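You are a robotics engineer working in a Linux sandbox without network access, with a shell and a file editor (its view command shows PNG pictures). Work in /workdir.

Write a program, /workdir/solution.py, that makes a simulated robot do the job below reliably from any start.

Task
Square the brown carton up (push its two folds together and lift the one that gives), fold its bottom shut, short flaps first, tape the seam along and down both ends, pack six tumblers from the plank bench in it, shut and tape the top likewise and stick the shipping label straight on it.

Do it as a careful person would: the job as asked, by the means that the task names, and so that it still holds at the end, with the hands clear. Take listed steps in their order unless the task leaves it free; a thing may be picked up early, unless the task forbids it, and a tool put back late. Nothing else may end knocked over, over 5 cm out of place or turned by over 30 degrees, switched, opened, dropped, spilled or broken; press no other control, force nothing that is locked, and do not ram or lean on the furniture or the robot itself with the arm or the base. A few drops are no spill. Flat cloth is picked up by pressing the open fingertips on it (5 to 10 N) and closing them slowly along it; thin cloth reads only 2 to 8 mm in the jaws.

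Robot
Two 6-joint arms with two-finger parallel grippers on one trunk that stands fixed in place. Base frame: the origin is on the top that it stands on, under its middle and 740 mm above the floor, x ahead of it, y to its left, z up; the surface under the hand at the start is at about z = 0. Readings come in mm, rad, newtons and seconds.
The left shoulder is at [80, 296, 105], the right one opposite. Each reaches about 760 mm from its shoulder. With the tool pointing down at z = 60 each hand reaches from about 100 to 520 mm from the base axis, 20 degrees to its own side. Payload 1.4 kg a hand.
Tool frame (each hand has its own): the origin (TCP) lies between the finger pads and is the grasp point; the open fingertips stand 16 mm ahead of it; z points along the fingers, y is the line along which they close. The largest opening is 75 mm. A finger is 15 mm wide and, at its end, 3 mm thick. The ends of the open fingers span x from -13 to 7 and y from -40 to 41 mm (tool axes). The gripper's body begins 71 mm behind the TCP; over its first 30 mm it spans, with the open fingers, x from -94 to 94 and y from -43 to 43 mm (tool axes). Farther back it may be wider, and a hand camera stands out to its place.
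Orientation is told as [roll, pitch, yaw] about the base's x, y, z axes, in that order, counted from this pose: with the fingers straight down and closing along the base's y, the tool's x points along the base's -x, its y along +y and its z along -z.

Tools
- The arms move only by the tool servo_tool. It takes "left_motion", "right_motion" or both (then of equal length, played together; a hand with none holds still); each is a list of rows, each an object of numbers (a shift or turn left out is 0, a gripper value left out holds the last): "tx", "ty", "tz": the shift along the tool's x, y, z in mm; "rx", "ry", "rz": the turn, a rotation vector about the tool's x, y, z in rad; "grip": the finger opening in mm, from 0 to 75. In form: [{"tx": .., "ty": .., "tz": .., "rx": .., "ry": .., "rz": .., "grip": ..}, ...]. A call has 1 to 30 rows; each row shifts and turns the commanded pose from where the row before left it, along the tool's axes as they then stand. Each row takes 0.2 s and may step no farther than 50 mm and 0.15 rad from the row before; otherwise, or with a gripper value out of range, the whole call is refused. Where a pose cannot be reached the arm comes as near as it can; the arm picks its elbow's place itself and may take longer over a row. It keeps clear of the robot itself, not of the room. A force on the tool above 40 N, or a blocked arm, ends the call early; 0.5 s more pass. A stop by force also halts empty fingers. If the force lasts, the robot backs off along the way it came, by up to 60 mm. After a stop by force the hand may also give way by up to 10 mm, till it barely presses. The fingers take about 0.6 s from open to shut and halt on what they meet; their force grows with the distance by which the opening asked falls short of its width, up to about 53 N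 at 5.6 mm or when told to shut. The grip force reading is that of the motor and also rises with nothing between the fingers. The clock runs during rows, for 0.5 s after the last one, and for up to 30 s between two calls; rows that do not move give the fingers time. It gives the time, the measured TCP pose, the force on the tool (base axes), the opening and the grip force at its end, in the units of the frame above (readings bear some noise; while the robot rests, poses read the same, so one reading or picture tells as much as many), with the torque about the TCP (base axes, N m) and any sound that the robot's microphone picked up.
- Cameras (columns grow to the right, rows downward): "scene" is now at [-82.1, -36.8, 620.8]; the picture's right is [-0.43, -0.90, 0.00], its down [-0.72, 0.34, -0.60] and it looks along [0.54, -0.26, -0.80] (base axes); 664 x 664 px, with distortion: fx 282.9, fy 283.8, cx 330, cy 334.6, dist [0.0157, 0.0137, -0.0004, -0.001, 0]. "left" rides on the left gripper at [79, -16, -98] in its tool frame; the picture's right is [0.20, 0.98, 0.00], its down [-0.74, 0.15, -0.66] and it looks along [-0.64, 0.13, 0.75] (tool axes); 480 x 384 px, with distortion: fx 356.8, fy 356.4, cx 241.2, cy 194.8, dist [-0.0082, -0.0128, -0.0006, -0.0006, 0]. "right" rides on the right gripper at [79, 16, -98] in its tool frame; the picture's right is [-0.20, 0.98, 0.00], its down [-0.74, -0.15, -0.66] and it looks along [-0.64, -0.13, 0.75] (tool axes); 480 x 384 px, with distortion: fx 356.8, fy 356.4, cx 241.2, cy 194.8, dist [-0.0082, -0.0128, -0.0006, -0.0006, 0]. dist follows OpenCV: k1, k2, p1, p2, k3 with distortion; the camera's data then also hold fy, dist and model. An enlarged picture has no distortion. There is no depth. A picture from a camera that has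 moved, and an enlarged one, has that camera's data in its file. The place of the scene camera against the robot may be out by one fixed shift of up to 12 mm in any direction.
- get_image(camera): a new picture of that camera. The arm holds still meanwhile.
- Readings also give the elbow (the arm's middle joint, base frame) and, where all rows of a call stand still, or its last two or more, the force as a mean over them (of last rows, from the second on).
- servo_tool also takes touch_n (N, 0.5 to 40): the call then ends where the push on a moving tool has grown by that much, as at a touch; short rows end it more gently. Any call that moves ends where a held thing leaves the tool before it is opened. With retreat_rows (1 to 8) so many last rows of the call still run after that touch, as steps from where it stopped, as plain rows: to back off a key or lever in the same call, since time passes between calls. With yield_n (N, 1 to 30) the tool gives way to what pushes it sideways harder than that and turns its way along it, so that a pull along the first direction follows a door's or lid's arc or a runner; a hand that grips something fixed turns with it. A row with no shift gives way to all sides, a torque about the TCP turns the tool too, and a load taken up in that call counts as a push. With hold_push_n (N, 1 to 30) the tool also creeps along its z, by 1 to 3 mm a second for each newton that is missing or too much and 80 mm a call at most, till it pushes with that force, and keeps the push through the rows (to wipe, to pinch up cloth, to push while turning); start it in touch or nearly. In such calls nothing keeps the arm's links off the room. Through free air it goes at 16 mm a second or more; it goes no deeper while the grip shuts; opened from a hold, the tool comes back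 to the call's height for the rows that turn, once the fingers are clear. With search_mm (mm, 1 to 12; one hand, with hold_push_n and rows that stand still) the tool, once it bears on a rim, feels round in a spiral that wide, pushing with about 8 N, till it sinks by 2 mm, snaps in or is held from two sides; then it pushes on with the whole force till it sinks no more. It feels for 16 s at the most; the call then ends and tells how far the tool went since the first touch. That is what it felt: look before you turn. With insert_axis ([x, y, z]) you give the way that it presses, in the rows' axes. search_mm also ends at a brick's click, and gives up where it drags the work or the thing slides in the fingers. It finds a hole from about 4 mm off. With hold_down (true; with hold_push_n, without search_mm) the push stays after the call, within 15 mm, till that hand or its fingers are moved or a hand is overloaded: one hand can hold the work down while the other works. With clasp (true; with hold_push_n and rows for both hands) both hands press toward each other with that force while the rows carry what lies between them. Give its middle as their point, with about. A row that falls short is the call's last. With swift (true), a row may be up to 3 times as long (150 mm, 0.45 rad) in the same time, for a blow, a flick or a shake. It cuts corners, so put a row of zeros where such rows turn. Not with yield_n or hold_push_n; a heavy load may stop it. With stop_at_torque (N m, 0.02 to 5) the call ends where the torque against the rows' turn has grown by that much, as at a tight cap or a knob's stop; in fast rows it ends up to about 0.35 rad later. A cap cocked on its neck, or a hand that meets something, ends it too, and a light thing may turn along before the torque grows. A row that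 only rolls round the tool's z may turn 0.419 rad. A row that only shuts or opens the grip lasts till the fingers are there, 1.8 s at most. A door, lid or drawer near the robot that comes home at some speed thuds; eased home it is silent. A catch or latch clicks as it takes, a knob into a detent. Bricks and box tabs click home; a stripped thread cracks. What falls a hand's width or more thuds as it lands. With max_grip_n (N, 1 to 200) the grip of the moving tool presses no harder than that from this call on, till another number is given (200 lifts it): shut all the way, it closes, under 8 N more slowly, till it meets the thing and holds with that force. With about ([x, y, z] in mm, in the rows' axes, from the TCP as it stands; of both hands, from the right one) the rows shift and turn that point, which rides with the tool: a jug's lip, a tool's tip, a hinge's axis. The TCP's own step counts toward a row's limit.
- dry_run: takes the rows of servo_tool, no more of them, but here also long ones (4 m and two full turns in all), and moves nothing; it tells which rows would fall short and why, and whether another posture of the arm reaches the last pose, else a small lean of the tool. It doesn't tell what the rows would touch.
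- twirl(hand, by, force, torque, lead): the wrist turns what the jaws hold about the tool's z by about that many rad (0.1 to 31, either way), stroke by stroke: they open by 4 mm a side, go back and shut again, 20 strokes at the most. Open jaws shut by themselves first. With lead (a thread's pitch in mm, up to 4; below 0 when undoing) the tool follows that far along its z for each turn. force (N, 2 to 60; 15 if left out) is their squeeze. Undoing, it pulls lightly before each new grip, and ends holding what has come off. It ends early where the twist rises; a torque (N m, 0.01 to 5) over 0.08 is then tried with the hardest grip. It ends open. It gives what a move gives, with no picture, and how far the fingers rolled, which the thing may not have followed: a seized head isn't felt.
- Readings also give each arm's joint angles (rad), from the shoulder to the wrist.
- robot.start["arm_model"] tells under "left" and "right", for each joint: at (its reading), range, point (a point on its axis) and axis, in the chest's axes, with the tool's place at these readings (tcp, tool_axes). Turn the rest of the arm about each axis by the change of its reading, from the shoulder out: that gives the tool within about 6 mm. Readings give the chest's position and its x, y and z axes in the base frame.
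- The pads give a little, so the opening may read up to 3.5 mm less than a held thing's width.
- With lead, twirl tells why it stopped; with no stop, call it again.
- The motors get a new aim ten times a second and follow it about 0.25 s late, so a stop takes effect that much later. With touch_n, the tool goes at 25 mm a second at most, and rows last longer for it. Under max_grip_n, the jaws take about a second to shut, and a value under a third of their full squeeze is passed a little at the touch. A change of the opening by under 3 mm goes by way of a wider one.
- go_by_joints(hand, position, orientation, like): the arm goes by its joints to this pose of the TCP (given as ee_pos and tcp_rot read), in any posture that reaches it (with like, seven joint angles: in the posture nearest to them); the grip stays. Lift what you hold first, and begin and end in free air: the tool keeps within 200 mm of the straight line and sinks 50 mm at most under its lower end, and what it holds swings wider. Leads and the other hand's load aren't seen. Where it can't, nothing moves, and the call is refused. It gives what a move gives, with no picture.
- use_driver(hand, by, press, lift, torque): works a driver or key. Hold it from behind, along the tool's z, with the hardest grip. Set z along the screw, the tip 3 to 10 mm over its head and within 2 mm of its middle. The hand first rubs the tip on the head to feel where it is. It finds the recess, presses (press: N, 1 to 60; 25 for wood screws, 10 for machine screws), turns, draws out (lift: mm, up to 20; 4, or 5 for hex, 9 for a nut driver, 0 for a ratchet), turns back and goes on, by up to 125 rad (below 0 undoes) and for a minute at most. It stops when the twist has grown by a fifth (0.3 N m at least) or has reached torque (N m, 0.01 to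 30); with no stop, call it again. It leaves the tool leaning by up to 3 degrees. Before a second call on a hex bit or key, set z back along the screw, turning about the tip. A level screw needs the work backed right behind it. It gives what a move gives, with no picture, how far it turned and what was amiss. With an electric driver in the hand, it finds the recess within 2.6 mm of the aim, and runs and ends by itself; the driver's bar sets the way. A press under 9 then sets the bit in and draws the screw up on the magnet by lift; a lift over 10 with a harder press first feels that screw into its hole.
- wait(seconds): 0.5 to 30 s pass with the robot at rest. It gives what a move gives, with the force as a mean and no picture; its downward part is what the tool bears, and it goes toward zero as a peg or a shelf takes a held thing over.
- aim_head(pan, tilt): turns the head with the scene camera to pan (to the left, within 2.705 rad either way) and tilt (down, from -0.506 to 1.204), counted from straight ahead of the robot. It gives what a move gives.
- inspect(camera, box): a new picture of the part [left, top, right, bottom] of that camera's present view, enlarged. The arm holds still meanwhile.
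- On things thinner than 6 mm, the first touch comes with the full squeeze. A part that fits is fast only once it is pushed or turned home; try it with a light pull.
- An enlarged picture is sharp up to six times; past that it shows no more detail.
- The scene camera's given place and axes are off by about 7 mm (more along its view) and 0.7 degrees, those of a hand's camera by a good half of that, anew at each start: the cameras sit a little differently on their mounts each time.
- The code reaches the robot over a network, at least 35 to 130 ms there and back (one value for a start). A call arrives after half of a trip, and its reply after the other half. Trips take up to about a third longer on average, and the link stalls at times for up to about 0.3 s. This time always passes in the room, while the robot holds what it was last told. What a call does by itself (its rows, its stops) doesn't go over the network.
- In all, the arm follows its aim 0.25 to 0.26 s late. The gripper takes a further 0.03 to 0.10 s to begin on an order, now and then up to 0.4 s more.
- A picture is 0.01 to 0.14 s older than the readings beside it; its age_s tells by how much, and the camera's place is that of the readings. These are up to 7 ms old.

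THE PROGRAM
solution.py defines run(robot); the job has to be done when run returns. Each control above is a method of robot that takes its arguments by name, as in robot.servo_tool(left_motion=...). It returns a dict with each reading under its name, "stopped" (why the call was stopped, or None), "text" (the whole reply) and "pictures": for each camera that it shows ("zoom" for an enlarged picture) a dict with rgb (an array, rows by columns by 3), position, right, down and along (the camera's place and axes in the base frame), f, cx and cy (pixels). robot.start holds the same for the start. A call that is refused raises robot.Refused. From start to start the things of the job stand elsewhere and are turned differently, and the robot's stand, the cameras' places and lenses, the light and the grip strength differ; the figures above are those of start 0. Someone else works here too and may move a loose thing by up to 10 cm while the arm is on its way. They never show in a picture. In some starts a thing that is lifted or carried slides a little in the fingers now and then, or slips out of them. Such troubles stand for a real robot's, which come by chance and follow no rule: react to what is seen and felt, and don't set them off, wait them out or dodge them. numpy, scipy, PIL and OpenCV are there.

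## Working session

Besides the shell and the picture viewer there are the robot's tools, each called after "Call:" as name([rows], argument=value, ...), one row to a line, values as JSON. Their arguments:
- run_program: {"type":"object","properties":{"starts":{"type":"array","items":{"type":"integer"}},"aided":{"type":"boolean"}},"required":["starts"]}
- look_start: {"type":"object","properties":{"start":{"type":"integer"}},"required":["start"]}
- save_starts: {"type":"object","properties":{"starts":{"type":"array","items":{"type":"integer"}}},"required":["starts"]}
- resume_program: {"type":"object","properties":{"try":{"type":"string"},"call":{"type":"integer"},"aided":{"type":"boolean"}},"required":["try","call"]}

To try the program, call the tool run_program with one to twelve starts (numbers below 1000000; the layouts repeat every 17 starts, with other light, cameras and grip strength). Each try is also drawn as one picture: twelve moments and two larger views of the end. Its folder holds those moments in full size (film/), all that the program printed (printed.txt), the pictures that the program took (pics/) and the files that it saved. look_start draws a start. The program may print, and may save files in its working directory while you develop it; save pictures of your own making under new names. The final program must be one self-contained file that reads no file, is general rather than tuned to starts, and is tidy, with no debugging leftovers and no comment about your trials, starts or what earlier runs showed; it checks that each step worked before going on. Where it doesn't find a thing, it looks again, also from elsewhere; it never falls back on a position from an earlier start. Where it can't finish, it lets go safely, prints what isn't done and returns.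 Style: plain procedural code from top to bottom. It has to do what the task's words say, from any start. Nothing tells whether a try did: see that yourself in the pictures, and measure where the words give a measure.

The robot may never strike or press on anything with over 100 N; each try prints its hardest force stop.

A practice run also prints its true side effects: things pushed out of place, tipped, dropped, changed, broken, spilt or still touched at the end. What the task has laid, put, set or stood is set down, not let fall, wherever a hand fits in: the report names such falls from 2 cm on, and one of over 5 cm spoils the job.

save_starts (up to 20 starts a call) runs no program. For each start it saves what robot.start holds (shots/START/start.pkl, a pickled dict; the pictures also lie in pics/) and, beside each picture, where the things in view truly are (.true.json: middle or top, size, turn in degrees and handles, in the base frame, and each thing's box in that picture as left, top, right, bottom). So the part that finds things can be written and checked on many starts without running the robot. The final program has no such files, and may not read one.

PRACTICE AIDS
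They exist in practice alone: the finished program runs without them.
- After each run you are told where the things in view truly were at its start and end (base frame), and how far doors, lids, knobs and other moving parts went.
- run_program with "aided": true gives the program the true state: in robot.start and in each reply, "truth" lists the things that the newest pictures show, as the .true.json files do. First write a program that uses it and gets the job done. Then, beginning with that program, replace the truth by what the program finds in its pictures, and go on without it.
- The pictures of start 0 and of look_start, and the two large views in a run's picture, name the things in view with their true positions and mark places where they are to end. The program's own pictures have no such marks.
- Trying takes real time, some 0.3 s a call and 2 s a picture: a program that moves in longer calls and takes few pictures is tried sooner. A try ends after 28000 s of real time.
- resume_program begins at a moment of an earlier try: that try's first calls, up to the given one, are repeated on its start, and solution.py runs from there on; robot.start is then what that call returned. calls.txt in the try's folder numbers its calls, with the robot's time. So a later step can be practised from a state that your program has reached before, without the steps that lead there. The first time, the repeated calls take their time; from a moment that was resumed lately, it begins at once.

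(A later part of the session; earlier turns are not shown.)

```bash
cd /workdir && cat src/l_label.py src/g_shift.py; cat dry.py | head -150; cat dd mc
```

```text
# ---------------------------------------------------------------- the label

LABEL_SITES = [place(240, -60, 30), place(200, 40, 10), place(200, -40, -20), place(230, 40, 35), place(260, -100, 30),
               place(200, 40, -25), place(180, 100, 0), place(220, -120, 0), place(200, -120, 35)]
LABEL_OUTLINE = np.array([(x, y, z) for x, z in ((50, -18), (0, -5)) for y in (-38, 38)], float)
DAB_OPENING = 18


def pinch(azimuth, lean, up, back=0):
    """The fingers above and below the label's free end, in the label's frame."""
    return fingers_at(vec(-35, -20 * np.sin(azimuth), 0) - back * rz(azimuth) @ X, wedge(azimuth, np.pi / 2 - lean, up))


def laying_poses(spot, azimuth, up, pitch):
    """The label hangs steeply, touches down with its far end and is bent down along the spot. Held aslant, it veers a
    little toward where the fingers point."""
    x, z = 50 - 85 * np.cos(pitch + 0.08), 85 * np.sin(pitch + 0.08)
    spot = spot @ place(0, 0, -1.2 * np.sign(azimuth))
    return [spot @ pose((along, 0, height), ry(pitch)) @ pose(35 * X) @ pinch(azimuth, 0, up)
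            for along, height in ((x, z + 40), (x, z + 10), (x, z - 2), (x - 10, z - 14), (x - 24, z - 32), (-28, 22))]


def dab_poses(hand, label, spots, other=None):
    """The roomiest way to press the fingertips on these spots of the label: above each, then on it."""
    turns = (leaning(-SIDE[hand] * azimuth, tilt) @ rz(roll)
             for tilt in (0.3, 0.5, 0.7) for azimuth in (0.9, 1.25, 0.5, 1.6) for roll in (0, 0.7, -0.7))
    return roomiest(hand, ([fingers_at(apply(label, (*spot, z)), R) for spot in spots for z in (35, 0)] for R in turns),
                    DAB_OPENING, ['carton'], other, ample=12)


def label_plan():
    """The best way to pick the label and to lay it along the seam on one half of the carton, with the carton where it
    stands or at another site: its margin, the site, the spot on the carton, the poses for picking, and for laying the
    hand, its grip, its poses and those of the helping hand."""
    label, here, best = STATE['label'], STATE['carton'], (-np.inf,)
    for site in [here] + LABEL_SITES:
        note_carton(here, TOP_TAPED)
        limit = 14 if site is here else min(14, carrying_room(site))
        note_carton(site, TOP_TAPED)
        for hand, azimuth, up in itertools.product(('right', 'left'), np.radians([0, 25, -25, 50, -50, 75, -75]), (1, -1)):
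            if best[0] >= limit:
                break
            ways = ([shifted(label @ pinch(azimuth, lean, up, 35), 50 * Z), label @ pinch(azimuth, lean, up, 35),
                     label @ pinch(azimuth, lean, up), shifted(label @ pinch(azimuth, lean, up), 75 * Z)] for lean in (0.4, 0.5, 0.3))
            picking, pick = roomiest(hand, ways, 30, ['label', 'feeder'], ample=limit)
            for side, turn, pitch in itertools.product((-1, 1), (0, 180), (1.0, 1.15)):
                if picking <= best[0]:
                    break
                spot = site @ place(0, 26 * side, turn) @ pose(97 * Z)
                laying, lay = roomiest(hand, [laying_poses(spot, azimuth, up, pitch)], 0, ample=picking)
                if laying > best[0]:
                    helping, help_poses = dab_poses(OTHER[hand], spot, [(27, 0)], arm_at(hand, lay[-1], 0))
                    if min(laying, helping + 2) > best[0]:
                        way = (hand, pinch(azimuth, 0, up), lay, help_poses)
                        best = (min(laying, helping + 2), site, inverse(site) @ spot, pick, way)
                        DEV['azimuth'] = (np.degrees(azimuth), up, side, turn)  # DEV
        if best[0] >= 11:
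            break
    note_carton(here, TOP_TAPED)
    print('label plan', round(best[0]), best[1][:2, 3], round(np.degrees(yaw_of(best[1]))), best[4][0], DEV['azimuth'])  # DEV
    return best


def confirm_label():
    """With the hands beside it, makes sure that the label still lies where it did, from the head or else from a hand."""
    label = STATE['label']
    if not (label_shows(look_at(corners(label, (-90, 90), (-80, 80), (0,))), label) or any(label_shows(look(h), label) for h in SIDE)):
        raise Trouble('the label has been moved')


def showing_poses(hand, grip, near):
    """Poses above the carton, like the one given, in which the held label faces the head camera."""
    def miss(q, middle):
        label = true_pose(hand, q) @ inverse(grip)
        return np.r_[label[:3, 2] - unit(STATE['overview']['T'][:3, 3] - label[:3, 3]), (label[:3, 3] - middle) / 250, (q - like) / 30]

    low, high = np.add(joint_range(hand), [[0.1], [-0.1]])
    like = np.clip(true_joints(hand, near), low + 1e-3, high - 1e-3)
    for middle in STATE['carton'][:3, 3] + [(0, 0, 200), (30, 0, 250), (50, -70 * SIDE[hand], 230), (0, -70 * SIDE[hand], 300)]:
        fit = least_squares(miss, like, bounds=(low, high), args=(middle,))
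        if np.linalg.norm(fit.fun[:3]) < 0.3:
            yield [true_pose(hand, fit.x)]


def label_slip(hand, grip, near):
    """Shows the held label to the head camera. Gives the shift and turn by which it has slid in the fingers."""
    margin, way = roomiest(hand, showing_poses(hand, grip, near), ample=20)
    if margin < 10:
        return np.eye(4)
    travel(**{hand: way[0]})
    pause(0.5)
    frame = where(hand) @ inverse(grip)
    label, size = fit_label(look_at(corners(frame, (-90, 90), (-80, 80), (0,))), frame)
    slip = inverse(frame) @ label
    print('label slip', slip[:2, 3], np.degrees(yaw_of(slip)), size, margin)  # DEV
    return slip if np.abs(size - (100, 76)).max() < 8 and abs(yaw_of(slip)) > 0.05 else np.eye(4)


def hold_label(hand, grip):
    set_grip(hand, 0, max_grip_n=200)
    STATE['holding'][hand] = ('label', None, None)
    STATE['held'][hand] = apply(inverse(grip), LABEL_OUTLINE)


def pick_label(pick, hand, grip):
    """Pinches the label off the feeder."""
    if hand in STATE['holding']:
        let_go(hand, 30)
    park(OTHER[hand])
    travel({hand: 30}, **{hand: pick[0]})
    confirm_label()
    lead = steer(hand, pick[1], within=2, step=15)
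    steer(hand, pick[2], lead=lead, within=2)
    hold_label(hand, grip)
    move(step=6, **{hand: pick[3]})


def dab(hand, T, push):
    """Presses straight down at T, without a sideways slide."""
    lead = steer(hand, shifted(T, 14 * Z), within=2, axes=(1, 1, 0))
    move(step=6, **{hand: shifted(pushing(hand, T, -push * Z), lead)})


def lay_label(hand, grip, lay, help_poses):
    """Lays the label that is in the fingers, or clings to one; the other hand pins it while they slide off."""
    helper = OTHER[hand]
    hold_label(hand, grip)
    slip = label_slip(hand, grip, lay[0])
    lay = [T @ inverse(slip @ grip) @ grip for T in lay]
    travel(**{hand: lay[0]})
    lead = 0 * Z
    for T in lay[1:]:
        lead = steer(hand, T, lead=lead, within=2, step=6)
    STATE['held'][hand] = np.zeros((0, 3))
    travel({helper: DAB_OPENING}, **{helper: help_poses[0]})
    dab(helper, help_poses[1], 8)
    snap()  # DEV
    let_go(hand, 16)
    move(step=6, **{hand: aim(hand) @ pose(-50 * Z)})
    snap()  # DEV
    move(step=15, **{helper: help_poses[0], hand: raised(hand, aim(hand), 20)})
    park('left', 'right')


def label_on_carton():
    """The pose of the label if it lies where it was meant to go, else None."""
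    see_carton()
    label, size = fit_label(STATE['carton view'], STATE['carton'] @ STATE['label spot'])
    print('label', (inverse(STATE['carton']) @ label)[:2, 3], np.degrees(yaw_of(inverse(STATE['carton']) @ label)), size)  # DEV
    return label if np.abs(size - (100, 76)).max() < 15 else None


def smooth_label(label):
    """Presses the label on from its middle to its corners."""
    spots = [(0, 0), (20, 0), (-20, 0), (-35, 22), (-35, -22), (35, -22), (35, 22)]
    _, poses, hand = max(((*dab_poses(h, label, spots), h) for h in SIDE), key=lambda plan: plan[0])
    print('smooth', _, hand)  # DEV
    travel({hand: DAB_OPENING}, **{hand: poses[0]})
    for above, T in zip(poses[::2], poses[1::2]):
        move(step=20, **{hand: above})
        dab(hand, T, 8)
        move(step=12, **{hand: above})
    park(hand)


# ---------------------------------------------------------------- shifting things over the bench

BENCH_FRICTION, DRAG_TIP = 0.38, vec(6, 0, 16)
ASKEW = 5  # the open carton is clasped that far off its middle, so that the squeeze holds it open
WORK_ZONE = [solid(np.eye(4), (30, far), across, (0, 250)) for far, across in ((358, (-55, 30)), (335, (-130, 130)), (315, (-300, 320)))]
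FEEDER_GRIPS = {'left': 0, 'right': 66}  # the aims of two hands that press hard overlap, so they must interlock
FEEDER_OUTLINE = np.vstack([pieces_of(loop(rectangle(-26, 92, -60, 60, -40)))[:, 0], rectangle(-50, 0, -38, 38, 0)])


def frames_along(stations, spacing):
    frames = [stations[0]]
    for A, B in zip(stations, stations[1:]):
        count = max(1, int(np.ceil(max(np.divide(apart(A, B), (spacing, spacing / 200))))))
        frames += [between(A, B, (k + 1) / count) for k in range(count)]
    return frames


def sweep_room(frames, outline, boxes):
    """How far a thing stays from these boxes on its way. What it stands close to at first only must not get closer."""
    margin = np.inf
    for box in boxes:
        distances = [solid_distance(apply(T, outline), box).min() for T in frames]
        margin = min(margin, min(distances) + max(0, 22 - distances[0]))
    return margin


def drag_poses(frames, spots):
    """The roomiest way for both right fingertips to stay on one of these spots of the flat carton while it passes the
    frames. They turn a little farther, since the carton's turn trails theirs."""
    def ways():
        for spot, turn in itertools.product(np.array(spots), np.radians([0, 30, -30, 60, -60, 90, -90])):
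            outward = [bearing(apply(T, spot)) - yaw_of(T) for T in (frames[0], frames[-1])]
            azimuth = outward[0] + wrap(outward[1] - outward[0]) / 2 + turn
            beyond = frames[-1] @ pose(spot, rz(np.clip(wrap(yaw_of(frames[-1]) - yaw_of(frames[0])), -0.13, 0.13))) @ pose(-spot)
            tilted = ((T @ fingers_at(spot, leaning(azimuth, tilt), DRAG_TIP) for tilt in np.arange(0, 1.11, 0.05))
                      for T in frames[:-1] + [beyond])
            way = [next((T for T in poses if reach_margin('right', T) > 0.07), None) for poses in map(list, tilted)]
            if all(T is not None for T in way):
                yield [raised('right', way[0], 50), *way, raised('right', way[-1], 50)]

    return roomiest('right', ways(), 75, ['carton'], ample=18)


def rocked(T, angle, point):
    """The pose turned about a point of the tool, so that the finger on the side of its y rises."""
    return fingers_at(apply(T, point), turn_matrix(angle * unit(np.cross(T[:3, 1], Z))) @ T[:3, :3], point)


def drag(way):
    """Presses the open right fingertips on the flat carton and takes it along. It turns only under both, so each feels
    for it first; its height is felt anew for each stretch."""
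    travel({'right': 75}, right=way[0])
    confirm_carton()
    levels = [feel_down('right', rocked(way[1], -0.1 * s, DRAG_TIP + 37.5 * s * Y), DRAG_TIP + 37.5 * s * Y) for s in (1, -1)]
    print('   tips', np.round(levels, 1))  # DEV
    way = [rocked(T, np.clip((levels[0] - levels[1]) / 75, -0.1, 0.1), DRAG_TIP) for T in way]
    move(step=10, right=[shifted(way[1], 10 * Z), pushing('right', way[1], -7 * Z, DRAG_TIP)])
    for first in range(1, len(way) - 2, 3):
        stretch = way[first:min(first + 4, len(way) - 1)]
        start, end = apply(stretch[0], DRAG_TIP), apply(stretch[-1], DRAG_TIP)
        level = np.clip(apply(where('right'), DRAG_TIP)[2] - start[2], -10, 10) * Z
        force = BENCH_FRICTION * 13 * unit(end - start + 1e-6) - 12 * Z
        move(step=12, right=[pushing('right', shifted(T, level), force, DRAG_TIP) for T in stretch])
        print('   drag', level[2].round(), (apply(where('right'), DRAG_TIP) - end).round())  # DEV
    here = where('right')
    move(step=8, right=[pushing('right', here, -7 * Z, DRAG_TIP), raised('right', here, 15), raised('right', here, 50)])


def carry_poses(hand, start, goal, spot, opening, ignore, steepest=0.75):
    """Poses for clasping a spot of the wall on the hand's side, from one place to another."""
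    def at(frame, out, lean):
        return frame @ on_wall(spot + SIDE[hand] * out * Y, -SIDE[hand] * Y, 0 * Z, lean)

    return roomiest(hand, ([raised(hand, at(start, 25, lean), up), at(start, 14, lean), at(start, 0, lean),
                            at(goal, 0, lean), at(goal, 16, lean), raised(hand, at(goal, 25, lean), 70)]
                           for up in (70, 35) for lean in (0.65, 0.5, 0.75, 0.35, 0.95, 1.1) if lean <= steepest), opening, ignore, ample=14)


def carry(poses, start, goal, grips, squeeze, pull, lift, confirm):
    """Clasps a thing between both hands and takes it from one place to another."""
    def clasped(hand, k, frame, up, force):
        return pushing(hand, shifted(poses[hand][k], up * Z), force - squeeze * SIDE[hand] * frame[:3, 1])

    force = pull * unit(goal[:3, 3] - start[:3, 3] + 1e-6)
    travel(grips, **{h: poses[h][0] for h in SIDE})
    confirm()
    move(step=20, **{h: poses[h][1] for h in SIDE})
    ways = {h: [poses[h][2], clasped(h, 2, start, 0, 0), clasped(h, 2, start, lift, force),
                clasped(h, 3, goal, lift, force), clasped(h, 3, goal, 0, 0), poses[h][3], poses[h][4]] for h in SIDE}
    move(step=8, unbroken=squeeze > 10, **ways)
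    move(step=20, **{h: poses[h][5] for h in SIDE})


def carton_clasp(goal, aheads=(0,), steepest=0.75):
    """Where the carton is clasped to take it to the goal, one of these distances ahead of its middle: the margin, each
    hand's poses, and the two frames."""
    start, shape = STATE['carton'], STATE['shape']
    crosswise = abs(start[1, 0]) > 0.8
    turn = place(0, 0, -90 * np.sign(start[1, 0]) if crosswise else 0)
    across = (104 if crosswise else 74) * Y - ASKEW * ((shape is TUBE) * Z + (shape is STANDING) * X)
    options = []
    for ahead in aheads:
        spot = vec(min(ahead, 45 if crosswise else 75), 0, max(55, shape['height']))
        plans = {h: carry_poses(h, start @ turn, goal @ turn, spot + SIDE[h] * across, 45, ['carton'], steepest) for h in SIDE}
        options.append((min(plan[0] for plan in plans.values()), {h: plans[h][1] for h in SIDE}, start @ turn, goal @ turn))
        if options[-1][0] > 5:
            break
    return max(options, key=lambda option: option[0])


def carrying_room(goal):
    """The least margin of the hands and of the shut carton on its way to the goal."""
    outline = pieces_of(loop(rectangle(-104, 104, -74, 74, 73)))[:, 0]
    boxes = [box for name, box in STATE['solids'].items() if name != 'carton']
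    return min(carton_clasp(goal)[0] + 8, sweep_room(frames_along([STATE['carton'], goal], 50), outline, boxes))


def bring_carton(goal, within=8.0):
    """Carries the carton to the goal unless it stands close enough to it. Where the hands have no room at its middle, they
    slide it by its far end."""
    for tried in range(4):
        distance, angle = apart(STATE['carton'], goal)
        if max(distance, 130 * angle) < within * (1, 1, 2, 2.5)[tried]:
            return
        clasp, lift = carton_clasp(goal, (0, 8, 16) if STATE['shape'] is TUBE else (0,)), 8
        if clasp[0] < -15 and 'lie' not in STATE['shape']:
            clasp, lift = carton_clasp(goal, (0, 16, 45, 75), 1.1), 0
        print('carry', round(distance), round(np.degrees(angle)), 'lift', lift, 'margin', round(clasp[0]))  # DEV
        if clasp[0] < -20 or tried == 3:
            raise Trouble('the carton cannot be brought to its place')
        loaded = len(STATE['packed']) / 6
        carry(*clasp[1:], dict.fromkeys(SIDE, 45), 5 + 3 * loaded, loaded, lift, confirm_carton)
        see_carton((goal, STATE['shape']))


def feeder_clasp(goal, ignore=()):
    start, end = (T @ pose((41, 0, -LABEL_HEIGHT)) for T in (STATE['label'], goal))
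    plans = {h: carry_poses(h, start, end, vec(0, 60 * SIDE[h], 35), FEEDER_GRIPS[h], ['feeder', 'label', *ignore], 1.1) for h in SIDE}
    return min(plan[0] for plan in plans.values()), {h: plans[h][1] for h in SIDE}, start, end


def feeder_berth():
    """The nearest place for the feeder outside the work zone."""
    label, best = STATE['label'], (-np.inf, None)
    boxes = [STATE['solids'][name] for name in ('wall', 'leaflet', 'gun')]
    for shift in sorted([0 * Z, *level_grid(-10, 200, -200, 200, 10).reshape(-1, 3)], key=np.linalg.norm):
        goal = shifted(label, shift)
        if min(solid_distance(apply(goal, FEEDER_OUTLINE), zone).min() for zone in WORK_ZONE) > (8 if shift.any() else -3):
            if not shift.any():
                return label
            margin = sweep_room(frames_along([label, goal], 30), FEEDER_OUTLINE, boxes)
            margin = min(margin, feeder_clasp(goal, STATE['tumblers'])[0] if margin > best[0] else margin)
            best = max(best, (margin, goal), key=lambda option: option[0])
            if margin > 12:
                break
    print('berth', best[0], best[1][:2, 3] - label[:2, 3])  # DEV
    if best[0] < 0:
        raise Trouble('there is no place to slide the label feeder to')
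    return best[1]


def slide_feeder(goal, confirm):
    margin, poses, start, end = feeder_clasp(goal)
    print('slide feeder', margin)  # DEV
    if margin < -5:
        raise Trouble('the hands have no room beside the label feeder')
    carry(poses, start, end, FEEDER_GRIPS, 15, 7, 0, confirm)
    note_label(goal)
    park('left', 'right')
# kinematic dry run of the whole job with faked perception:  python3 dry.py LAYOUT [last step]
import os,sys,pickle,inspect,time,builtins,numpy as np
seed=int(sys.argv[1]); n=seed%100; rng=np.random.default_rng(seed); os.makedirs('/tmp/dry%d'%seed,exist_ok=True); os.chdir('/tmp/dry%d'%seed)
import glob
src=''.join(open(f).read() for f in sorted(glob.glob('/workdir/src/*.py'))).replace('\ndef run(robot)','\ndef final_run(robot)')+open('/workdir/dev.py').read()
g={}; exec(compile(src,'solution.py','exec'),g); globals().update({k:v for k,v in g.items() if not k.startswith('__') and k!='print'})
S=STATE; L=pickle.load(open('/workdir/layouts.pkl','rb'))[n]
QUIET=('   roll','   lift','   fold','   drag','   levels','   shoved','   packed','take','MARK','   carton')
def say(*a,**k):
    if not (a and isinstance(a[0],str) and a[0].startswith(QUIET)): builtins.print(*[round(float(x),1) if isinstance(x,(float,np.floating)) else x for x in a])
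g['print']=say
WORST={}
class Fake:
    class Refused(Exception): pass
    start=pickle.load(open('/workdir/shots/2/start.pkl','rb'))
    def servo_tool(s,left_motion=None,right_motion=None,**kw):
        r=dict(S['reading']); names=[]; f=sys._getframe()
        while f: names.append(f.f_code.co_name); f=f.f_back
        who=next(x for x in names[1:] if x not in ('g','play','move','steer','set_grip','go','roll','lift','bear_down','<genexpr>','<listcomp>','swing','dab','let_go'))
        for h,m in (('left',left_motion),('right',right_motion)):
            if not m: continue
            T=S['command'][h]; q=true_joints(h,aim(h)); U=fk(h,q-joint_error(h,q-joint_error(h,q))); r[h+'_ee_pos']=list(U[:3,3]); r[h+'_tcp_rot']=list(Rotation.from_matrix(U[:3,:3]@TOOL_DOWN).as_euler('xyz'))
            for row in m[::-1]:
                if np.linalg.norm([row['tx'],row['ty'],row['tz']])>50 or np.linalg.norm([row['rx'],row['ry'],row['rz']])>0.15: print('   ROW TOO LONG',who,h,row)
                out=hand_points(h,row.get('grip',r[h+'_finger_gap'])); V=to_true(h,T); clouds,thick=postures(h,V,out)
                vals={'reach':100*reach_margin(h,V)+8,'body':body_room(h,clouds)+5}
                load=apply(V,S['held'][h]); pts=np.vstack([clouds[0],load]); ar=np.r_[thick,np.zeros(len(load))]
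                for name,box in S['solids'].items():
                    if name=='carton' and who!='travel': continue
                    if who in ('take_tumbler','grip_tumbler','put_tumbler') and name.startswith('tumbler') and np.linalg.norm((S['tumblers'][name]-T[:3,3])[:2])<30: continue
                    if who in ('take_gun','put_gun_down') and name in GUN_PARTS or 'drag_gun' in names and name in GUN_PARTS or who in ('pick_label','hold_label') and name in ('label','feeder') or 'slide_feeder' in names and name=='feeder': continue
                    vals[name]=(solid_distance(pts,box)-ar).min()
                for k,v in vals.items():
                    if v<4: WORST[(who,h,k)]=min(WORST.get((who,h,k),99),round(v))
                T=T@inverse(pose([row['tx'],row['ty'],row['tz']],turn_matrix([row['rx'],row['ry'],row['rz']])))
            if 'grip' in m[-1]:
                r[h+'_finger_gap']=m[-1]['grip']
                if m[-1]['grip']==0 and 'set_grip' in names: r[h+'_finger_gap']={'take_gun':22,'grip_tumbler':47}.get(names[names.index('set_grip')+1],0)
            k=len(m)
        r['clock']+=0.2*k+0.7; r['stopped']=None; r['text']=''; r['heard']='snap' if 'tape_seam' in names and '<genexpr>' in names else 'rip'
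        return r
    def __getattr__(s,n): return lambda **kw: S['reading']
def nothing(*a,**k): return None
for name in ('look','look_at','snap','confirm_carton','confirm_label','true_up_gun','carton_view','mark','DEV_CARTON'): g[name]=nothing
def parked(): park('left','right')
for name in ('see_tumblers','see_gun','see_label'): g[name]=parked
def fake_survey():
    swing(left=PARKED,right=PARKED)
    S['solids']['wall']=solid(L['wall'],(0,200),(-2000,2000),(-100,1500)); S['solids']['leaflet']=solid(L['leaflet']@pose(R=ry(np.pi/6)),(0,170),(-210,210),(0,306))
    S['wood']=pickle.load(open('/workdir/woods.pkl','rb'))[n]
    note_label(L['label']); note_carton(L['flat'],FLAT); note_gun(L['gun'])
    for k,t in enumerate(L['tumblers']): note_tumbler('tumbler %d'%k,t)
    S['overview']={'T':pose((-82,-37,620))}; S['homes']={'label':S['label'],'gun':S['gun']}; S['carton view']=None
def see_carton(*e):
    if e: note_carton(e[0][0]@(place(*rng.normal(size=2)*5,rng.normal()*(4 if e[0][1] is FLAT else 2.2)) if seed>99 else np.eye(4)),e[0][1])
    elif seed>99 and S['shape'] is FLAT: note_carton(S['carton']@place(*rng.normal(size=2)*7,rng.normal()*6),FLAT)
    return S['shape']
g.update(see_carton=see_carton,confirm_gun=lambda:S['gun'],feel_down=lambda *a:0,tape_shows=lambda:True,fit_carton=lambda v,s,f,*a:(f,1),
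    fit_label=lambda v,f:(f,vec(100,76)),see_flaps=lambda *k:[0,0] if S['shape'] is UPRIGHT or (S['shape'] is TOP_CREASED and k==(2,3)) else [80,80],fit_gun=lambda v,gun:(gun,1),
    confirm_tumbler=lambda h,s:0*Z,fit_skewed=lambda v,s,f:(f,1,0))
_sq=square_carton
def fake_square():
    keep=g['pushing']; g['pushing']=lambda h,T,*a:T; _sq(); g['pushing']=keep
g['square_carton']=fake_square
_ts=tape_seam
g['tape_seam']=lambda *a:_ts(*a) or True
begin(Fake())
if seed>99:
    cals=sorted(glob.glob('/workdir/runs/09*/mark_calibrate.pkl')+glob.glob('/workdir/runs/08*/mark_calibrate.pkl')+glob.glob('/workdir/runs/059*/mark_cal.pkl'))
    c=pickle.load(open(cals[rng.integers(len(cals))],'rb'))[0]; S.update({k:c[k] for k in ('offset','shift','sag')})
    L['tumblers']=[t+np.r_[rng.normal(size=2)*2,0][:len(t)] for t in L['tumblers']]
fake_survey()
for step,words in STEPS[2:]:
    t=time.time(); c=S['reading']['clock']; WORST.clear()
    try: step()
    except Trouble as e:
        import traceback; print('TROUBLE',step.__name__,e,[f.name for f in traceback.extract_tb(sys.exc_info()[2])][1:]); print(WORST); S['shape name']=shape_name(S['shape']); os.makedirs('/tmp/dry%d'%seed,exist_ok=True); pickle.dump(({k:v for k,v in S.items() if k not in ('robot','reading')}|{'reading':{k:v for k,v in S['reading'].items() if k!='pictures'}},0),open('/tmp/dry%d/mark_end.pkl'%seed,'wb')); break
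    print('==',step.__name__,'cpu %d sim %d'%(time.time()-t,S['reading']['clock']-c),' '.join('%s.%s.%s=%d'%(a,b[0],k,v) for (a,b,k),v in WORST.items()))
    if step.__name__ in sys.argv[2:]: break
#!/bin/bash
# dry-run several layouts on both processors
cd /workdir; export OMP_NUM_THREADS=1 OPENBLAS_NUM_THREADS=1
echo "$@" | tr ' ' '\n' | xargs -P2 -I{} sh -c 'timeout 500 python3 dry.py {} $LAST > /tmp/dry_{}.txt 2>&1'
for n in "$@"; do echo "##### $n"; grep -v -E "${HIDE:-^xxx}" /tmp/dry_$n.txt | cut -c1-220; done
#!/bin/bash
# background monte-carlo dry runs
cd /workdir; export OMP_NUM_THREADS=1 OPENBLAS_NUM_THREADS=1; mkdir -p /tmp/mc
echo "$@" | tr ' ' '\n' | xargs -P2 -I{} sh -c 'nice -n 19 python3 dry.py {} > /tmp/mc/{}.txt 2>&1'
```

```bash
cd /workdir && sed -i "s/confirm_tumbler=lambda h,s:0\*Z,/confirm_tumbler=lambda h,s:0*Z,label_in=lambda v:None,turn_head=nothing,/" dry.py && time HIDE='^(carry|palm|   |drag|gun goal|gun from)' ./dd 201 212; cat dev.py; cat build.py
```

```text
##### 201
route 22.0 5
relocate right 0 [ 380. -140.]
relocate left 0 [360. 240.]
relocate left 0 [440. 200.]
relocate left 0 [240. 360.]
relocate right 0 [ 360. -240.]
relocate right 0 [ 440. -280.]
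== make_room cpu 1 sim 95 
route 22.0 5
== square_up cpu 0 sim 57 
clasp left 16 0.4 [37. 37. 37.]
clasp right 12 0.5 [37. 37. 37.]
== stand_bottom_up cpu 0 sim 26 
== fold_bottom_short_flaps cpu 0 sim 17 travel.l.carton=1 travel.r.carton=3
turn by flap 37.9 right
== fold_bottom_long_flaps cpu 0 sim 32 travel.r.carton=-9
== tape_bottom cpu 1 sim 121 
clasp left 26 0.2 [22. 37. 37.]
clasp right 15 0.7 [37. 37. 37.]
clasp left 38 0.4 [37. 37. 37.]
clasp right 26 0.4 [37. 37. 30.]
== turn_upright cpu 1 sim 37 
== pack cpu 1 sim 174 
== fold_top_short_flaps cpu 0 sim 44 travel.r.body=-5 crease_top_short_flaps.r.body=-10
long flap right 13.5
long flap left 25
== fold_top cpu 1 sim 57 hold_top_short_flaps.r.body=1 travel.r.body=2
== tape_top cpu 1 sim 135 roll_on_top.r.body=-5
== return_gun cpu 0 sim 0 
label plan 14 [190.66 -50.04] 11 left (np.float64(25.0), -1, -1, 180)
label slip [0. 0.] 0.0 [100.  76.] 20
label [ -0. -26.] 180.0 [100.  76.]
smooth 12 left
label [ -0. -26.] 180.0 [100.  76.]
== stick_label cpu 1 sim 94 
== return_feeder cpu 0 sim 0 
##### 212
route 21.9 17
relocate right 0 [400. -80.]
relocate right 0 [400.  20.]
relocate right 0.5 [440. 100.]
relocate left 0.3 [360. 180.]
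== make_room cpu 0 sim 70 
route 21.9 17
== square_up cpu 0 sim 69 
clasp left 10 0.4 [37. 37. 37.]
clasp right 13 0.5 [37. 30. 22.]
== stand_bottom_up cpu 0 sim 26 
== fold_bottom_short_flaps cpu 0 sim 17 travel.l.carton=3 travel.r.carton=0
turn by flap 34.7 right
== fold_bottom_long_flaps cpu 0 sim 32 
== tape_bottom cpu 3 sim 169 
clasp left 36 0.3 [30. 37. 37.]
clasp right 15 0.6 [37. 37. 30.]
clasp left 26 0.4 [30. 37. 37.]
clasp right 28 0.6 [37. 37. 37.]
== turn_upright cpu 1 sim 37 
== pack cpu 1 sim 170 
== fold_top_short_flaps cpu 0 sim 44 
long flap right 17.1
long flap left 25
== fold_top cpu 2 sim 60 
== tape_top cpu 1 sim 142 
== return_gun cpu 0 sim 33 
label plan 14 [195.19 -40.59] 10 right (np.float64(-50.0), 1, 1, 180)
label slip [0. 0.] 0.0 [100.  76.] 20
label [ 0. 26.] 180.0 [100.  76.]
smooth 12 left
label [ 0. 26.] 180.0 [100.  76.]
== stick_label cpu 0 sim 91 
== return_feeder cpu 0 sim 0 
# ---- development harness (never part of the final program)
import pickle, time, json, os, traceback, builtins, glob
np.set_printoptions(precision=2, suppress=True, linewidth=220)
DEV = {'calls': 0, 't0': time.time(), 'troubles': 0}
SHAPES = {n: globals()[n] for n in 'FLAT TUBE STANDING HALF_FOLDED BOTTOM_FOLDED BOTTOM_TAPED ON_END UPRIGHT TOP_CREASED TOP_FOLDED TOP_TAPED'.split()}
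rad = np.radians
def print(*a, **k):
    with open('log.txt', 'a') as f: builtins.print('[%d]' % DEV['calls'], *a, file=f)
    if a and isinstance(a[0], str) and a[0].startswith(('While', 'Not done', 'The ')): builtins.print('[%d]' % DEV['calls'], *a)
class Counted:
    def __init__(s, robot): s._r = robot; s.start = robot.start; s.Refused = robot.Refused
    def __getattr__(s, name):
        f = getattr(s._r, name)
        def g(**kw):
            DEV['calls'] += 1
            r = f(**kw)
            if name == 'servo_tool':
                with open('log.pkl', 'ab') as o: pickle.dump((DEV['calls'], dict(STATE['command']), {k: v for k, v in r.items() if k != 'pictures'}), o)
                if r.get('heard') and 'rip' not in str(r['heard']): print('   HEARD', r['heard'])
            return r
        return g
def DEV_VIEW(name, view):
    os.makedirs('views', exist_ok=True)
    pickle.dump({k: v for k, v in view.items() if k != 'rgb'} | {'name': name, 'truth': STATE.get('truth'), 'hands': {h: where(h) for h in SIDE}, 'gaps': {h: gap(h) for h in SIDE}, 'carton': STATE.get('carton')}, open('views/%03d.pkl' % DEV['calls'], 'wb'))
    view['call'] = DEV['calls']
    cv2.imwrite('views/%03d.png' % DEV['calls'], view['rgb'][..., ::-1], [cv2.IMWRITE_PNG_COMPRESSION, 1])
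def shape_name(shape): return next((n for n, s in SHAPES.items() if s is shape), None)
def mark(name):
    st = {k: v for k, v in STATE.items() if k not in ('robot', 'shape', 'truth')}
    for k in ('overview', 'carton view'):
        if st.get(k): st[k] = {a: b for a, b in st[k].items() if a not in ('tones', 'card')}
    st['reading'] = {k: v for k, v in st['reading'].items() if k != 'pictures'}
    st['shape name'] = shape_name(STATE.get('shape'))
    pickle.dump((st, DEV['calls']), open('mark_%s.pkl' % name, 'wb'))
    print('MARK', name, 'clock', STATE['reading']['clock'], 'real', round(time.time() - DEV['t0']), 'cpu', round(time.process_time()))
def restore(run, name):
    st, DEV['calls'] = pickle.load(open('/workdir/runs/%s/mark_%s.pkl' % (run, name), 'rb'))
    STATE.update(st)
    if st.get('shape name'): STATE['shape'] = SHAPES[st['shape name']]
def truth(*keys):
    return [t for t in (STATE.get('truth') or []) if any(k in t['name'] for k in keys)]
def angles():
    short = lambda n: ''.join({'back': 'K', 'bottom': 'b', 'top': 't', 'flap': '', 'wall': ''}.get(w, w[0].upper()) for w in n.split()[2:]) or 'C'
    if STATE.get('truth'): print('      ', ' '.join(sorted('%s=%s' % (short(t['name']), round(t['now']) if 'now' in t else (t.get('centre') or t.get('top'), t.get('yaw'), t.get('tilt'))) for t in truth('brown carton'))).replace('.0,', ',').replace(', ', ','))
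def DEV_CARTON(frame, supports):
    print('   carton', frame[:2, 3].round(), round(np.degrees(yaw_of(frame)), 1), np.round(supports, 2)); angles()
class Halt(Exception): pass
def DEV_TROUBLE(step, tried):
    DEV['troubles'] += 1; DEV['grave'] = DEV.get('grave', 0) + ('not where' not in str(__import__('sys').exc_info()[1]))
    print(''.join(traceback.format_exc().split('\n    ')[0:0]), [f.name for f in traceback.extract_tb(__import__('sys').exc_info()[2])][1:])
    mark('trouble%d' % DEV['troubles']); look('scene')
    if 'carton' in STATE: snap()
    if DEV['grave'] >= DEV.get('halt', 99) or DEV['troubles'] > 8: raise Halt()
def snap(points=None):
    if DEV.get('snaps', True):
        v = look_at(corners(STATE['carton'], (-130, 130), (-110, 110), (0, 230)) if points is None else points); angles(); return v
def from_mark(robot, marks):
    """restores the mark that matches the moment resumed; gives its name"""
    def miss(m):
        r = pickle.load(open('/workdir/runs/%s/mark_%s.pkl' % m, 'rb'))[0]['reading']
        return abs(r['clock'] - robot.start['clock']) / 300 + sum(np.abs(np.subtract(r[h + '_joint angles'], robot.start[h + '_joint angles'])).sum() for h in SIDE)
    m = min(marks, key=miss); restore(*m); builtins.print('resumed', m, DEV['calls']); print('resumed', m)
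    return m[1]
def job(first=None, last=None):
    names = [s.__name__ for s, _ in STEPS]
    for step, words in STEPS[names.index(first) + 1 if first else 0:names.index(last) + 1 if last else None]:
        if not see_through(step, words):
            builtins.print('FAILED at', step.__name__); withdraw(); return False
        mark(step.__name__)
    return True
def run(robot):
    begin(Counted(robot))
    try:
        experiment(robot)
    except Halt:
        builtins.print('halted')
    except Exception:
        print(traceback.format_exc()); builtins.print(traceback.format_exc()[-500:])
    mark('end'); builtins.print('calls', DEV['calls'], 'clock', round(STATE['reading']['clock']), 'real', round(time.time() - DEV['t0']))
def replay_state(run, call):
    """the arms' state after a call of an earlier run"""
    with open('/workdir/runs/%s/log.pkl' % run, 'rb') as f:
        while True:
            try: n, cmd, r = pickle.load(f)
            except EOFError: break
            if n > call: break
            STATE['command'] = cmd; STATE['reading'] = r
    DEV['calls'] = call; STATE['astray'] = set()
def felt(h, point=TIP):
    q = ik(h, read_pose(h))[0]; tau = (ik(h, STATE['command'][h])[0] - q) * STIFFNESS
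    w = 1 / np.array([1, 1, 1, .15, .15, .15])
    return np.linalg.lstsq((jacobian(h, q, point)[:3] * 1e-3).T * w[:, None], tau * w, rcond=None)[0]
say = builtins.print
import sys,glob
src=''.join(open(f).read() for f in sorted(glob.glob('/workdir/src/*.py')))
if sys.argv[1]=='final':
    src='\n'.join(l for l in src.split('\n') if '# DEV' not in l)
else:
    src=src.replace('\ndef run(robot)','\ndef final_run(robot)')+'\n'+open('/workdir/dev.py').read()+'\n'+open(sys.argv[1]).read()
compile(src,'solution.py','exec')
open('/workdir/solution.py','w').write(src)
real	0m16.317s
user	0m30.474s
sys	0m0.189s
```

```bash
cd /workdir && cat src/b_move.py src/b_room.py
```

```text
# ---------------------------------------------------------------- moving

STATE = {}
STIFFNESS = vec(80, 80, 80, 10.5, 10.5, 10.5)


class Trouble(Exception):
    """A step of the job could not be done."""


class Blocked(Trouble):
    """A soft arm has trailed its aim so far that the robot has ended the move."""


def begin(robot):
    STATE.update(robot=robot, reading=robot.start, scene_fix=np.eye(4),
                 sag=np.zeros(6), load={h: (0, None) for h in SIDE},
                 offset={h: np.zeros(6) for h in SIDE}, shift={h: np.zeros(3) for h in SIDE},
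                 mount={h: np.eye(4) for h in SIDE}, held={h: np.zeros((0, 3)) for h in SIDE},
                 solids={}, astray=set(), tumblers={}, fallen={}, holding={}, packed=[], misses=[])
    STATE['command'] = {h: read_pose(h) for h in SIDE}


def read_joints(hand, reading=None):
    return np.delete((reading or STATE['reading'])[hand + '_joint angles'], 2)


def read_pose(hand, reading=None):
    reading = reading or STATE['reading']
    R = Rotation.from_euler('xyz', reading[hand + '_tcp_rot']).as_matrix() @ TOOL_DOWN
    return pose(reading[hand + '_ee_pos'], R)


def joint_error(hand, q):
    return STATE['offset'][hand] + STATE['sag'] * gravity_load(hand, q)


def to_true(hand, T):
    """Where the tool truly is when it reads T."""
    q = ik(hand, T)[0]
    return true_pose(hand, q + joint_error(hand, q))


def true_pose(hand, q):
    return shifted(fk(hand, q), STATE['shift'][hand])


def true_joints(hand, T):
    return ik(hand, shifted(T, -STATE['shift'][hand]))[0]


def motor_joints(hand, T):
    q = true_joints(hand, T)
    return q - joint_error(hand, q - joint_error(hand, q)) + load_lead(hand, q)


def load_lead(hand, q):
    """How far the motors' aims must lead for the joints to bear what the hand carries."""
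    weight, centre = STATE['load'][hand]
    return 1e-3 * weight * jacobian(hand, q, centre)[2] / STIFFNESS if weight else np.zeros(6)


def where(hand):
    return to_true(hand, read_pose(hand))


def aim(hand):
    told = ik(hand, STATE['command'][hand])[0]
    q = told + joint_error(hand, told)
    for _ in range(3):
        read = told - load_lead(hand, q)
        q = read + joint_error(hand, read)
    return true_pose(hand, q)


def jacobian(hand, q, point):
    """How a point of the tool shifts (mm) and how the tool turns for each joint."""
    T = fk(hand, q)
    others = [fk(hand, q + 1e-4 * step) for step in np.eye(6)]
    return np.array([np.r_[apply(U, point) - apply(T, point), turn_vector(U[:3, :3] @ T[:3, :3].T)]
                     for U in others]).T / 1e-4


def joint_range(hand):
    offset = STATE['offset'][hand]
    return Q_LOW + np.maximum(offset, 0) + 0.01, Q_HIGH + np.minimum(offset, 0) - 0.01


def pushing(hand, T, push, point=TIP):
    """The pose to ask for so that the soft arm, held at T, pushes with that force (N) at a point of the tool."""
    q = true_joints(hand, T)
    q = q + 1e-3 * jacobian(hand, q, point)[:3].T @ np.asarray(push, float) / STIFFNESS
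    allowed = np.clip(q, *joint_range(hand))
    return true_pose(hand, allowed if np.abs(allowed - q).max() < 0.1 else q)


def tip_in(frame, hand, point=TIP):
    return apply(inverse(frame) @ where(hand), point)


def gap(hand):
    return STATE['reading'][hand + '_finger_gap']


def reach_margin(hand, T):
    q, margin = ik(hand, shifted(T, -STATE['shift'][hand]))
    q = q - STATE['offset'][hand]
    return min(margin, (q - Q_LOW).min(), (Q_HIGH - q).min())


def within_reach(hand, T):
    """The pose itself, or else the nearest one that the joints allow, rather tilted than shifted."""
    def miss(q):
        U = true_pose(hand, q)
        return np.r_[U[:3, 3] - T[:3, 3], 30 * turn_vector(U[:3, :3] @ T[:3, :3].T)]

    if reach_margin(hand, T) >= 0.005:
        return T
    low, high = joint_range(hand)
    low[2] += FOREARM_BEND + 0.05
    nearest = true_pose(hand, least_squares(miss, np.clip(true_joints(hand, T), low + 1e-3, high - 1e-3), bounds=(low, high)).x)
    if max(np.divide(apart(nearest, T), (10, 0.25))) > 1:
        raise Trouble('the %s hand cannot reach where it should go' % hand)
    return nearest


def apart(A, B):
    """Distance (mm) and angle (rad) between two poses."""
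    cosine = (np.trace(A[:3, :3].T @ B[:3, :3]) - 1) / 2
    return np.linalg.norm(A[:3, 3] - B[:3, 3]), np.arccos(np.clip(cosine, -1, 1))


def between(A, B, share):
    turn = turn_vector(A[:3, :3].T @ B[:3, :3])
    return pose(A[:3, 3] + share * (B[:3, 3] - A[:3, 3]), A[:3, :3] @ turn_matrix(share * turn))


def play(paths, grips=None, **options):
    """Runs the hands through equally long lists of true poses, a row each. Tells whether it ended at a touch."""
    count = len(next(iter(paths.values())))
    for first in range(0, count, 30):
        motions = {}
        for hand, path in paths.items():
            rows = []
            for T in path[first:first + 30]:
                goal = fk(hand, motor_joints(hand, T))
                step = inverse(STATE['command'][hand]) @ goal
                row = dict(zip(('tx', 'ty', 'tz', 'rx', 'ry', 'rz'),
                               map(float, [*step[:3, 3], *turn_vector(step[:3, :3])])))
                if grips and hand in grips:
                    row['grip'] = float(grips[hand])
                rows.append(row)
                STATE['command'][hand] = goal
            motions[hand + '_motion'] = rows
        reading = STATE['reading'] = STATE['robot'].servo_tool(**motions, **options)
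        if 'out of reach' in reading['text'] or reading['stopped']:
            print('   STOP', [l[:150] for l in reading['text'].split('\n') if ('stopped' in l and 'as was asked' not in l) or 'out of reach' in l])  # DEV
            STATE['astray'] |= set(paths)
        if reading['stopped']:
            for hand in paths:
                STATE['command'][hand] = read_pose(hand)
            if 'touch_n' in options:
                return True
            raise (Blocked if 'blocked' in reading['stopped'] else Trouble)('a move ended early: %s' % reading['stopped'])
    return False


def realign(hand):
    """After a move that ended early, gives the arm its aim anew as a whole pose. Needs free air."""
    if hand in STATE['astray']:
        T = STATE['command'][hand]
        angles = Rotation.from_matrix(T[:3, :3] @ TOOL_DOWN).as_euler('xyz')
        try:
            STATE['reading'] = STATE['robot'].go_by_joints(
                hand=hand, position=T[:3, 3].tolist(), orientation=angles.tolist(),
                like=np.insert(ik(hand, T)[0], 2, 0).tolist())
            STATE['astray'].discard(hand)
        except STATE['robot'].Refused as refusal:
            print('the %s arm keeps its aim: %s' % (hand, refusal))


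def move(step=30.0, turn=0.11, grips=None, options=None, unbroken=False, **goals):
    """Straight lines through true poses; lists for two hands are passed point by point together. An unbroken move takes
    longer steps where it wouldn't fit into one call."""
    goals = {h: g if isinstance(g, list) else [g] for h, g in goals.items()}
    legs = max(map(len, goals.values()))
    goals = {h: [aim(h)] + g + g[-1:] * (legs - len(g)) for h, g in goals.items()}
    spans = np.array([[apart(A, B) for A, B in zip(g, g[1:])] for g in goals.values()]).max(0)
    if unbroken:
        step = max(step, spans[:, 0].sum() / (29 - legs))
    counts = np.maximum(1, np.ceil((spans / [step, turn]).max(1) - 1e-6)).astype(int)
    paths = {h: [within_reach(h, between(A, B, (i + 1) / count)) for A, B, count in zip(g, g[1:], counts) for i in range(count)]
             for h, g in goals.items()}
    return play(paths, grips, **(options or {}))


def steer(hand, T, push=(0, 0, 0), lead=(0, 0, 0), within=5.0, rounds=2, axes=(1, 1, 1), step=10.0):
    """Brings the fingertips to a pose against what resists, aiming beyond it by what they fall short along the axes.
    Gives that lead, to be kept for the next stretch."""
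    for _ in range(rounds):
        move(step=step, **{hand: shifted(pushing(hand, T, push), lead)})
        short = (apply(T, TIP) - apply(where(hand), TIP)) * axes
        if np.linalg.norm(short) < within:
            break
        lead = np.clip(lead + short, -25, 25)
    return lead


def feel_down(hand, T, point=TIP):
    """Sets a point of the hand lightly on what it is meant to touch at T, and gives the height there."""
    move(step=5, **{hand: [shifted(T, 10 * Z), pushing(hand, shifted(T, -6 * Z), -3.5 * Z, point)]})
    return apply(where(hand), point)[2]


def pause(seconds):
    STATE['reading'] = STATE['robot'].wait(seconds=seconds)


def lean_on(hand, push, point=TIP):
    """Pushes from where the hand stands; less hard where the arm would count as blocked."""
    T, resting = where(hand), read_pose(hand)
    for share in (1, 0.8, 0.6):
        try:
            return move(step=10, **{hand: pushing(hand, T, share * push, point)})
        except Blocked:
            STATE['command'][hand] = resting
    raise Trouble('the %s arm is blocked' % hand)


def bear_down(hand, T, push):
    """Presses on what lies under the fingertips at T."""
    try:
        steer(hand, T, -push * Z, rounds=3, within=3, axes=(1, 1, 0))
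    except Blocked:
        lean_on(hand, -0.8 * push * Z)


def joint_path(hand, waypoints, step=42.0):
    path = []
    for qa, qb in zip(waypoints, waypoints[1:]):
        probes = [true_pose(hand, qa + (qb - qa) * k / 8) for k in range(9)]
        spans = np.array([apart(A, B) for A, B in zip(probes, probes[1:])])
        count = max(1, int(np.ceil(8 * (spans / [step, step / 320]).max())))
        path += [true_pose(hand, qa + (qb - qa) * (k + 1) / count) for k in range(count)]
    return path


def swing(grips=None, **goals):
    """Moves by the joints to true joint angles."""
    paths = {h: joint_path(h, [true_joints(h, aim(h)), np.asarray(q, float)]) for h, q in goals.items()}
    count = max(map(len, paths.values()))
    return play({h: p + p[-1:] * (count - len(p)) for h, p in paths.items()}, grips)


def set_grip(hand, opening, **options):
    play({hand: [aim(hand)]}, {hand: opening}, **options)
    return gap(hand)


# ---------------------------------------------------------------- room to move

def hand_points(hand, opening):
    """Points on the outline of a gripper and its camera, in the tool's frame."""
    points = []
    for s in (1, -1):
        for x, z, thick in ((7, 16, 2), (-4, 16, 2), (7, -15, 7), (-35, -15, 7), (7, -40, 18), (-62, -42, 18),
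                            (-92, -58, 27), (-45, -58, 27), (7, -58, 27)):
            points += [(x, s * opening / 2, z), (x, s * min(opening / 2 + thick, 56), z)]
        points += [(x, s * 43, z) for x in (-92, -45, 5) for z in (-70, -95)]
    points += [(-CRANK + 30 * np.cos(a), 30 * np.sin(a), z) for a in np.arange(8) * np.pi / 4 for z in (-120, -155, -190)]
    side = -16 * SIDE[hand]
    points += [vec(90, side, -116) + 18 * s * axis for s in (1, -1) for axis in np.eye(3)]
    return np.array(points + [(x, side / 2, -123) for x in (10, 35, 60)], float)


def line_distance(points, a, b):
    share = np.clip((points - a) @ (b - a) / ((b - a) @ (b - a)), 0, 1)
    return np.linalg.norm(points - a - share[:, None] * (b - a), axis=1).min()


def postures(hand, T, outline):
    """Points of a hand and its arm, as they truly stand and as the robot reckons them, with the thickness around each."""
    q = true_joints(hand, T)
    clouds = []
    for angles, shift in ((q, STATE['shift'][hand]), (q - joint_error(hand, q), 0)):
        tool, joints = arm_chain(hand, angles)
        arm = joints[:-1, None] + np.linspace(0, 1, 6)[:, None] * np.diff(joints, axis=0)[:, None]
        clouds.append(np.vstack([arm.reshape(-1, 3), apply(tool, outline)]) + shift)
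    return clouds, np.r_[np.full(24, 36), np.zeros(len(outline))]


def body_room(hand, clouds):
    margin, feet = np.inf, (vec(60, 300, 0), vec(60, -300, 0))
    for cloud, shift in zip(clouds, (STATE['shift'][hand], 0)):
        arm, points = cloud[:24], cloud[24:]
        margin = min(margin, *(line_distance(points - shift, foot, foot + 110 * Z) - 80 for foot in feet),
                     line_distance(points, arm[0], arm[5]) - 62, line_distance(points, 0 * Z, 600 * Z) - 32,
                     line_distance(points, 0 * Z, 30 * Z) - 55, line_distance(arm, 0 * Z, 600 * Z) - 62)
    return margin


def bench_room(cloud, outline):
    return min(cloud[24:][outline[:, 2] < -30, 2].min() - 5, cloud[12:24, 2].min() - 45)


def room(hand, T, outline):
    """The least of a pose's margins, in mm: to the bench, to the robot's own body and (scaled) to the joints' limits."""
    margin = 100 * reach_margin(hand, T)
    if margin < 0:
        return margin
    clouds = postures(hand, T, outline)[0]
    return min(margin, body_room(hand, clouds), bench_room(clouds[0], outline))


def pushing_room(hand, T, push, opening=0):
    """The margin to the robot's own body and to the joints' limits of the aim for a push."""
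    T = pushing(hand, T, push)
    return min(100 * reach_margin(hand, T) + 15, body_room(hand, postures(hand, T, hand_points(hand, opening))[0][1:] * 2))


def raised(hand, T, height):
    """The pose that much higher, leaning away from the arm's base as little as the wrist allows."""
    across = unit(np.cross(T[:3, 3] - [60, 300 * SIDE[hand], 0], Z))
    poses = [pose(T[:3, 3] + height * Z, turn_matrix(tilt * across) @ T[:3, :3]) for tilt in np.arange(0, 0.8, 0.04)]
    return max(poses, key=lambda U: min(0.08, reach_margin(hand, U)))


def solid(frame, *spans):
    """A box, given by its spans along the frame's axes."""
    return inverse(frame @ pose(np.mean(spans, 1))), np.ptp(spans, axis=1) / 2


def solid_distance(points, box):
    over = np.abs(apply(box[0], points)) - box[1]
    return np.linalg.norm(np.maximum(over, 0), axis=-1) + np.minimum(over.max(-1), 0)


def arm_at(hand, T=None, opening=None):
    """The points of an arm, for the other one to keep clear of."""
    return postures(hand, aim(hand) if T is None else T, hand_points(hand, gap(hand) if opening is None else opening))


def clearance(hand, T, outline, ignore=(), other=None, floor=-np.inf):
    """Like room, and also to the things on the bench, to the other arm, and of the lowest point to a floor."""
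    margin = 100 * reach_margin(hand, T)
    if margin < 0:
        return margin - 30
    clouds, thick = postures(hand, T, outline)
    margin = min(margin + 15, body_room(hand, clouds), bench_room(clouds[0], outline))
    load = apply(T, STATE['held'][hand])
    points, around = np.vstack([clouds[0], load]), np.r_[thick, np.zeros(len(load))]
    margin = min(margin, points[:, 2].min() - floor)
    for name, box in STATE['solids'].items():
        if name not in ignore:
            margin = min(margin, (solid_distance(points, box) - around).min())
    if other is not None:
        for own, size, theirs in ((points, around, other[0][0]), (clouds[1], thick, other[0][1])):
            margin = min(margin, (cdist(own, theirs) - size[:, None] - other[1]).min() - 10)
    return margin


def joint_ways(first, last):
    """Lists of joint angles to pass: straight, then more and more raised, then by ever wider detours."""
    yield [first, last]
    lift = vec(0, 1, 1, 1, 1, 0)
    for up, over in sorted(itertools.product((0, 0.3, 0.6, 1), repeat=2), key=sum)[1:]:
        yield [first] + [q + share * lift * (PARKED - q) for q, share in ((first, up), (last, over)) if share] + [last]
    chance = np.random.default_rng(0)
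    for spread in np.linspace(0.15, 0.7, 300):
        vias = first + np.outer((0.3, 0.7), last - first) + spread * (chance.normal(size=6) + chance.normal(size=(2, 6)) / 2)
        yield [first, *np.clip(vias, Q_LOW + 0.25, Q_HIGH - 0.25), last]


def plan_way(hand, goal, opening, other):
    """The first of these ways that keeps 25 mm from everything, or as much as its ends allow."""
    outline = hand_points(hand, opening)
    ends = [(T[:3, 3], clearance(hand, T, outline, other=other, floor=0)) for T in (aim(hand), goal)]
    best = (-np.inf,)
    for way in joint_ways(true_joints(hand, aim(hand)), true_joints(hand, goal)):
        spare = least = np.inf
        for q in np.vstack([np.linspace(a, b, 2 + int(np.abs(b - a).max() / 0.07))[1:] for a, b in zip(way, way[1:])]):
            T = true_pose(hand, q)
            needed = min(25, *(there - 4 + 0.15 * np.linalg.norm(T[:3, 3] - end) for end, there in ends))
            margin = clearance(hand, T, outline, other=other, floor=0)
            spare, least = min(spare, margin - needed), min(least, margin)
            if spare < best[0]:
                break
        best = max(best, (spare, least, way), key=lambda option: option[0])
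        if spare >= 0:
            break
    if best[0] < 0 or min(m for _, m in ends) < 8: print('   tight way', hand, round(best[0]), round(best[1]), [round(m) for _, m in ends])  # DEV
    if best[0] < -18 and best[1] < -2:
        raise Trouble('no free way for the %s arm' % hand)
    return joint_path(hand, best[2])


def travel(grips=None, **goals):
    """Takes one hand or both through free air to poses that may lie far off."""
    paths = {}
    for hand, goal in goals.items():
        opening = max((grips or {}).get(hand, 0), gap(hand))
        paths[hand] = plan_way(hand, within_reach(hand, goal), opening, None if OTHER[hand] in goals else arm_at(OTHER[hand]))
    count = max(map(len, paths.values()))
    paths = {h: p + p[-1:] * (count - len(p)) for h, p in paths.items()}
    if len(paths) == 2 and min(clearance('left', A, hand_points('left', 75), STATE['solids'], arm_at('right', B, 75))
                               for A, B in list(zip(paths['left'], paths['right']))[2:-2] or [goals.values()]) < 0:
        for hand, goal in goals.items():
            travel(grips, **{hand: goal})
    else:
        play(paths, grips)
    for hand in goals:
        realign(hand)


def park(*hands):
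    goals = {h: true_pose(h, PARKED) for h in hands if np.abs(true_joints(h, aim(h)) - PARKED).max() > 0.05}
    if goals:
        travel(**goals)


def roomiest(hand, ways, opening=0, ignore=(), other=None, extra=lambda T: np.inf, ample=25):
    """Of several lists of poses, the first with ample clearance or else the clearest, and its margin. The other arm
    counts as parked unless it is given."""
    outline, other = hand_points(hand, opening), other or arm_at(OTHER[hand], true_pose(OTHER[hand], PARKED))
    best = (-np.inf, None)
    for way in ways:
        margin = ample
        for T in way:
            margin = min(margin, clearance(hand, T, outline, ignore, other), extra(T))
            if margin <= best[0]:
                break
        else:
            best = (margin, way)
            if margin >= ample:
                break
    return best
```

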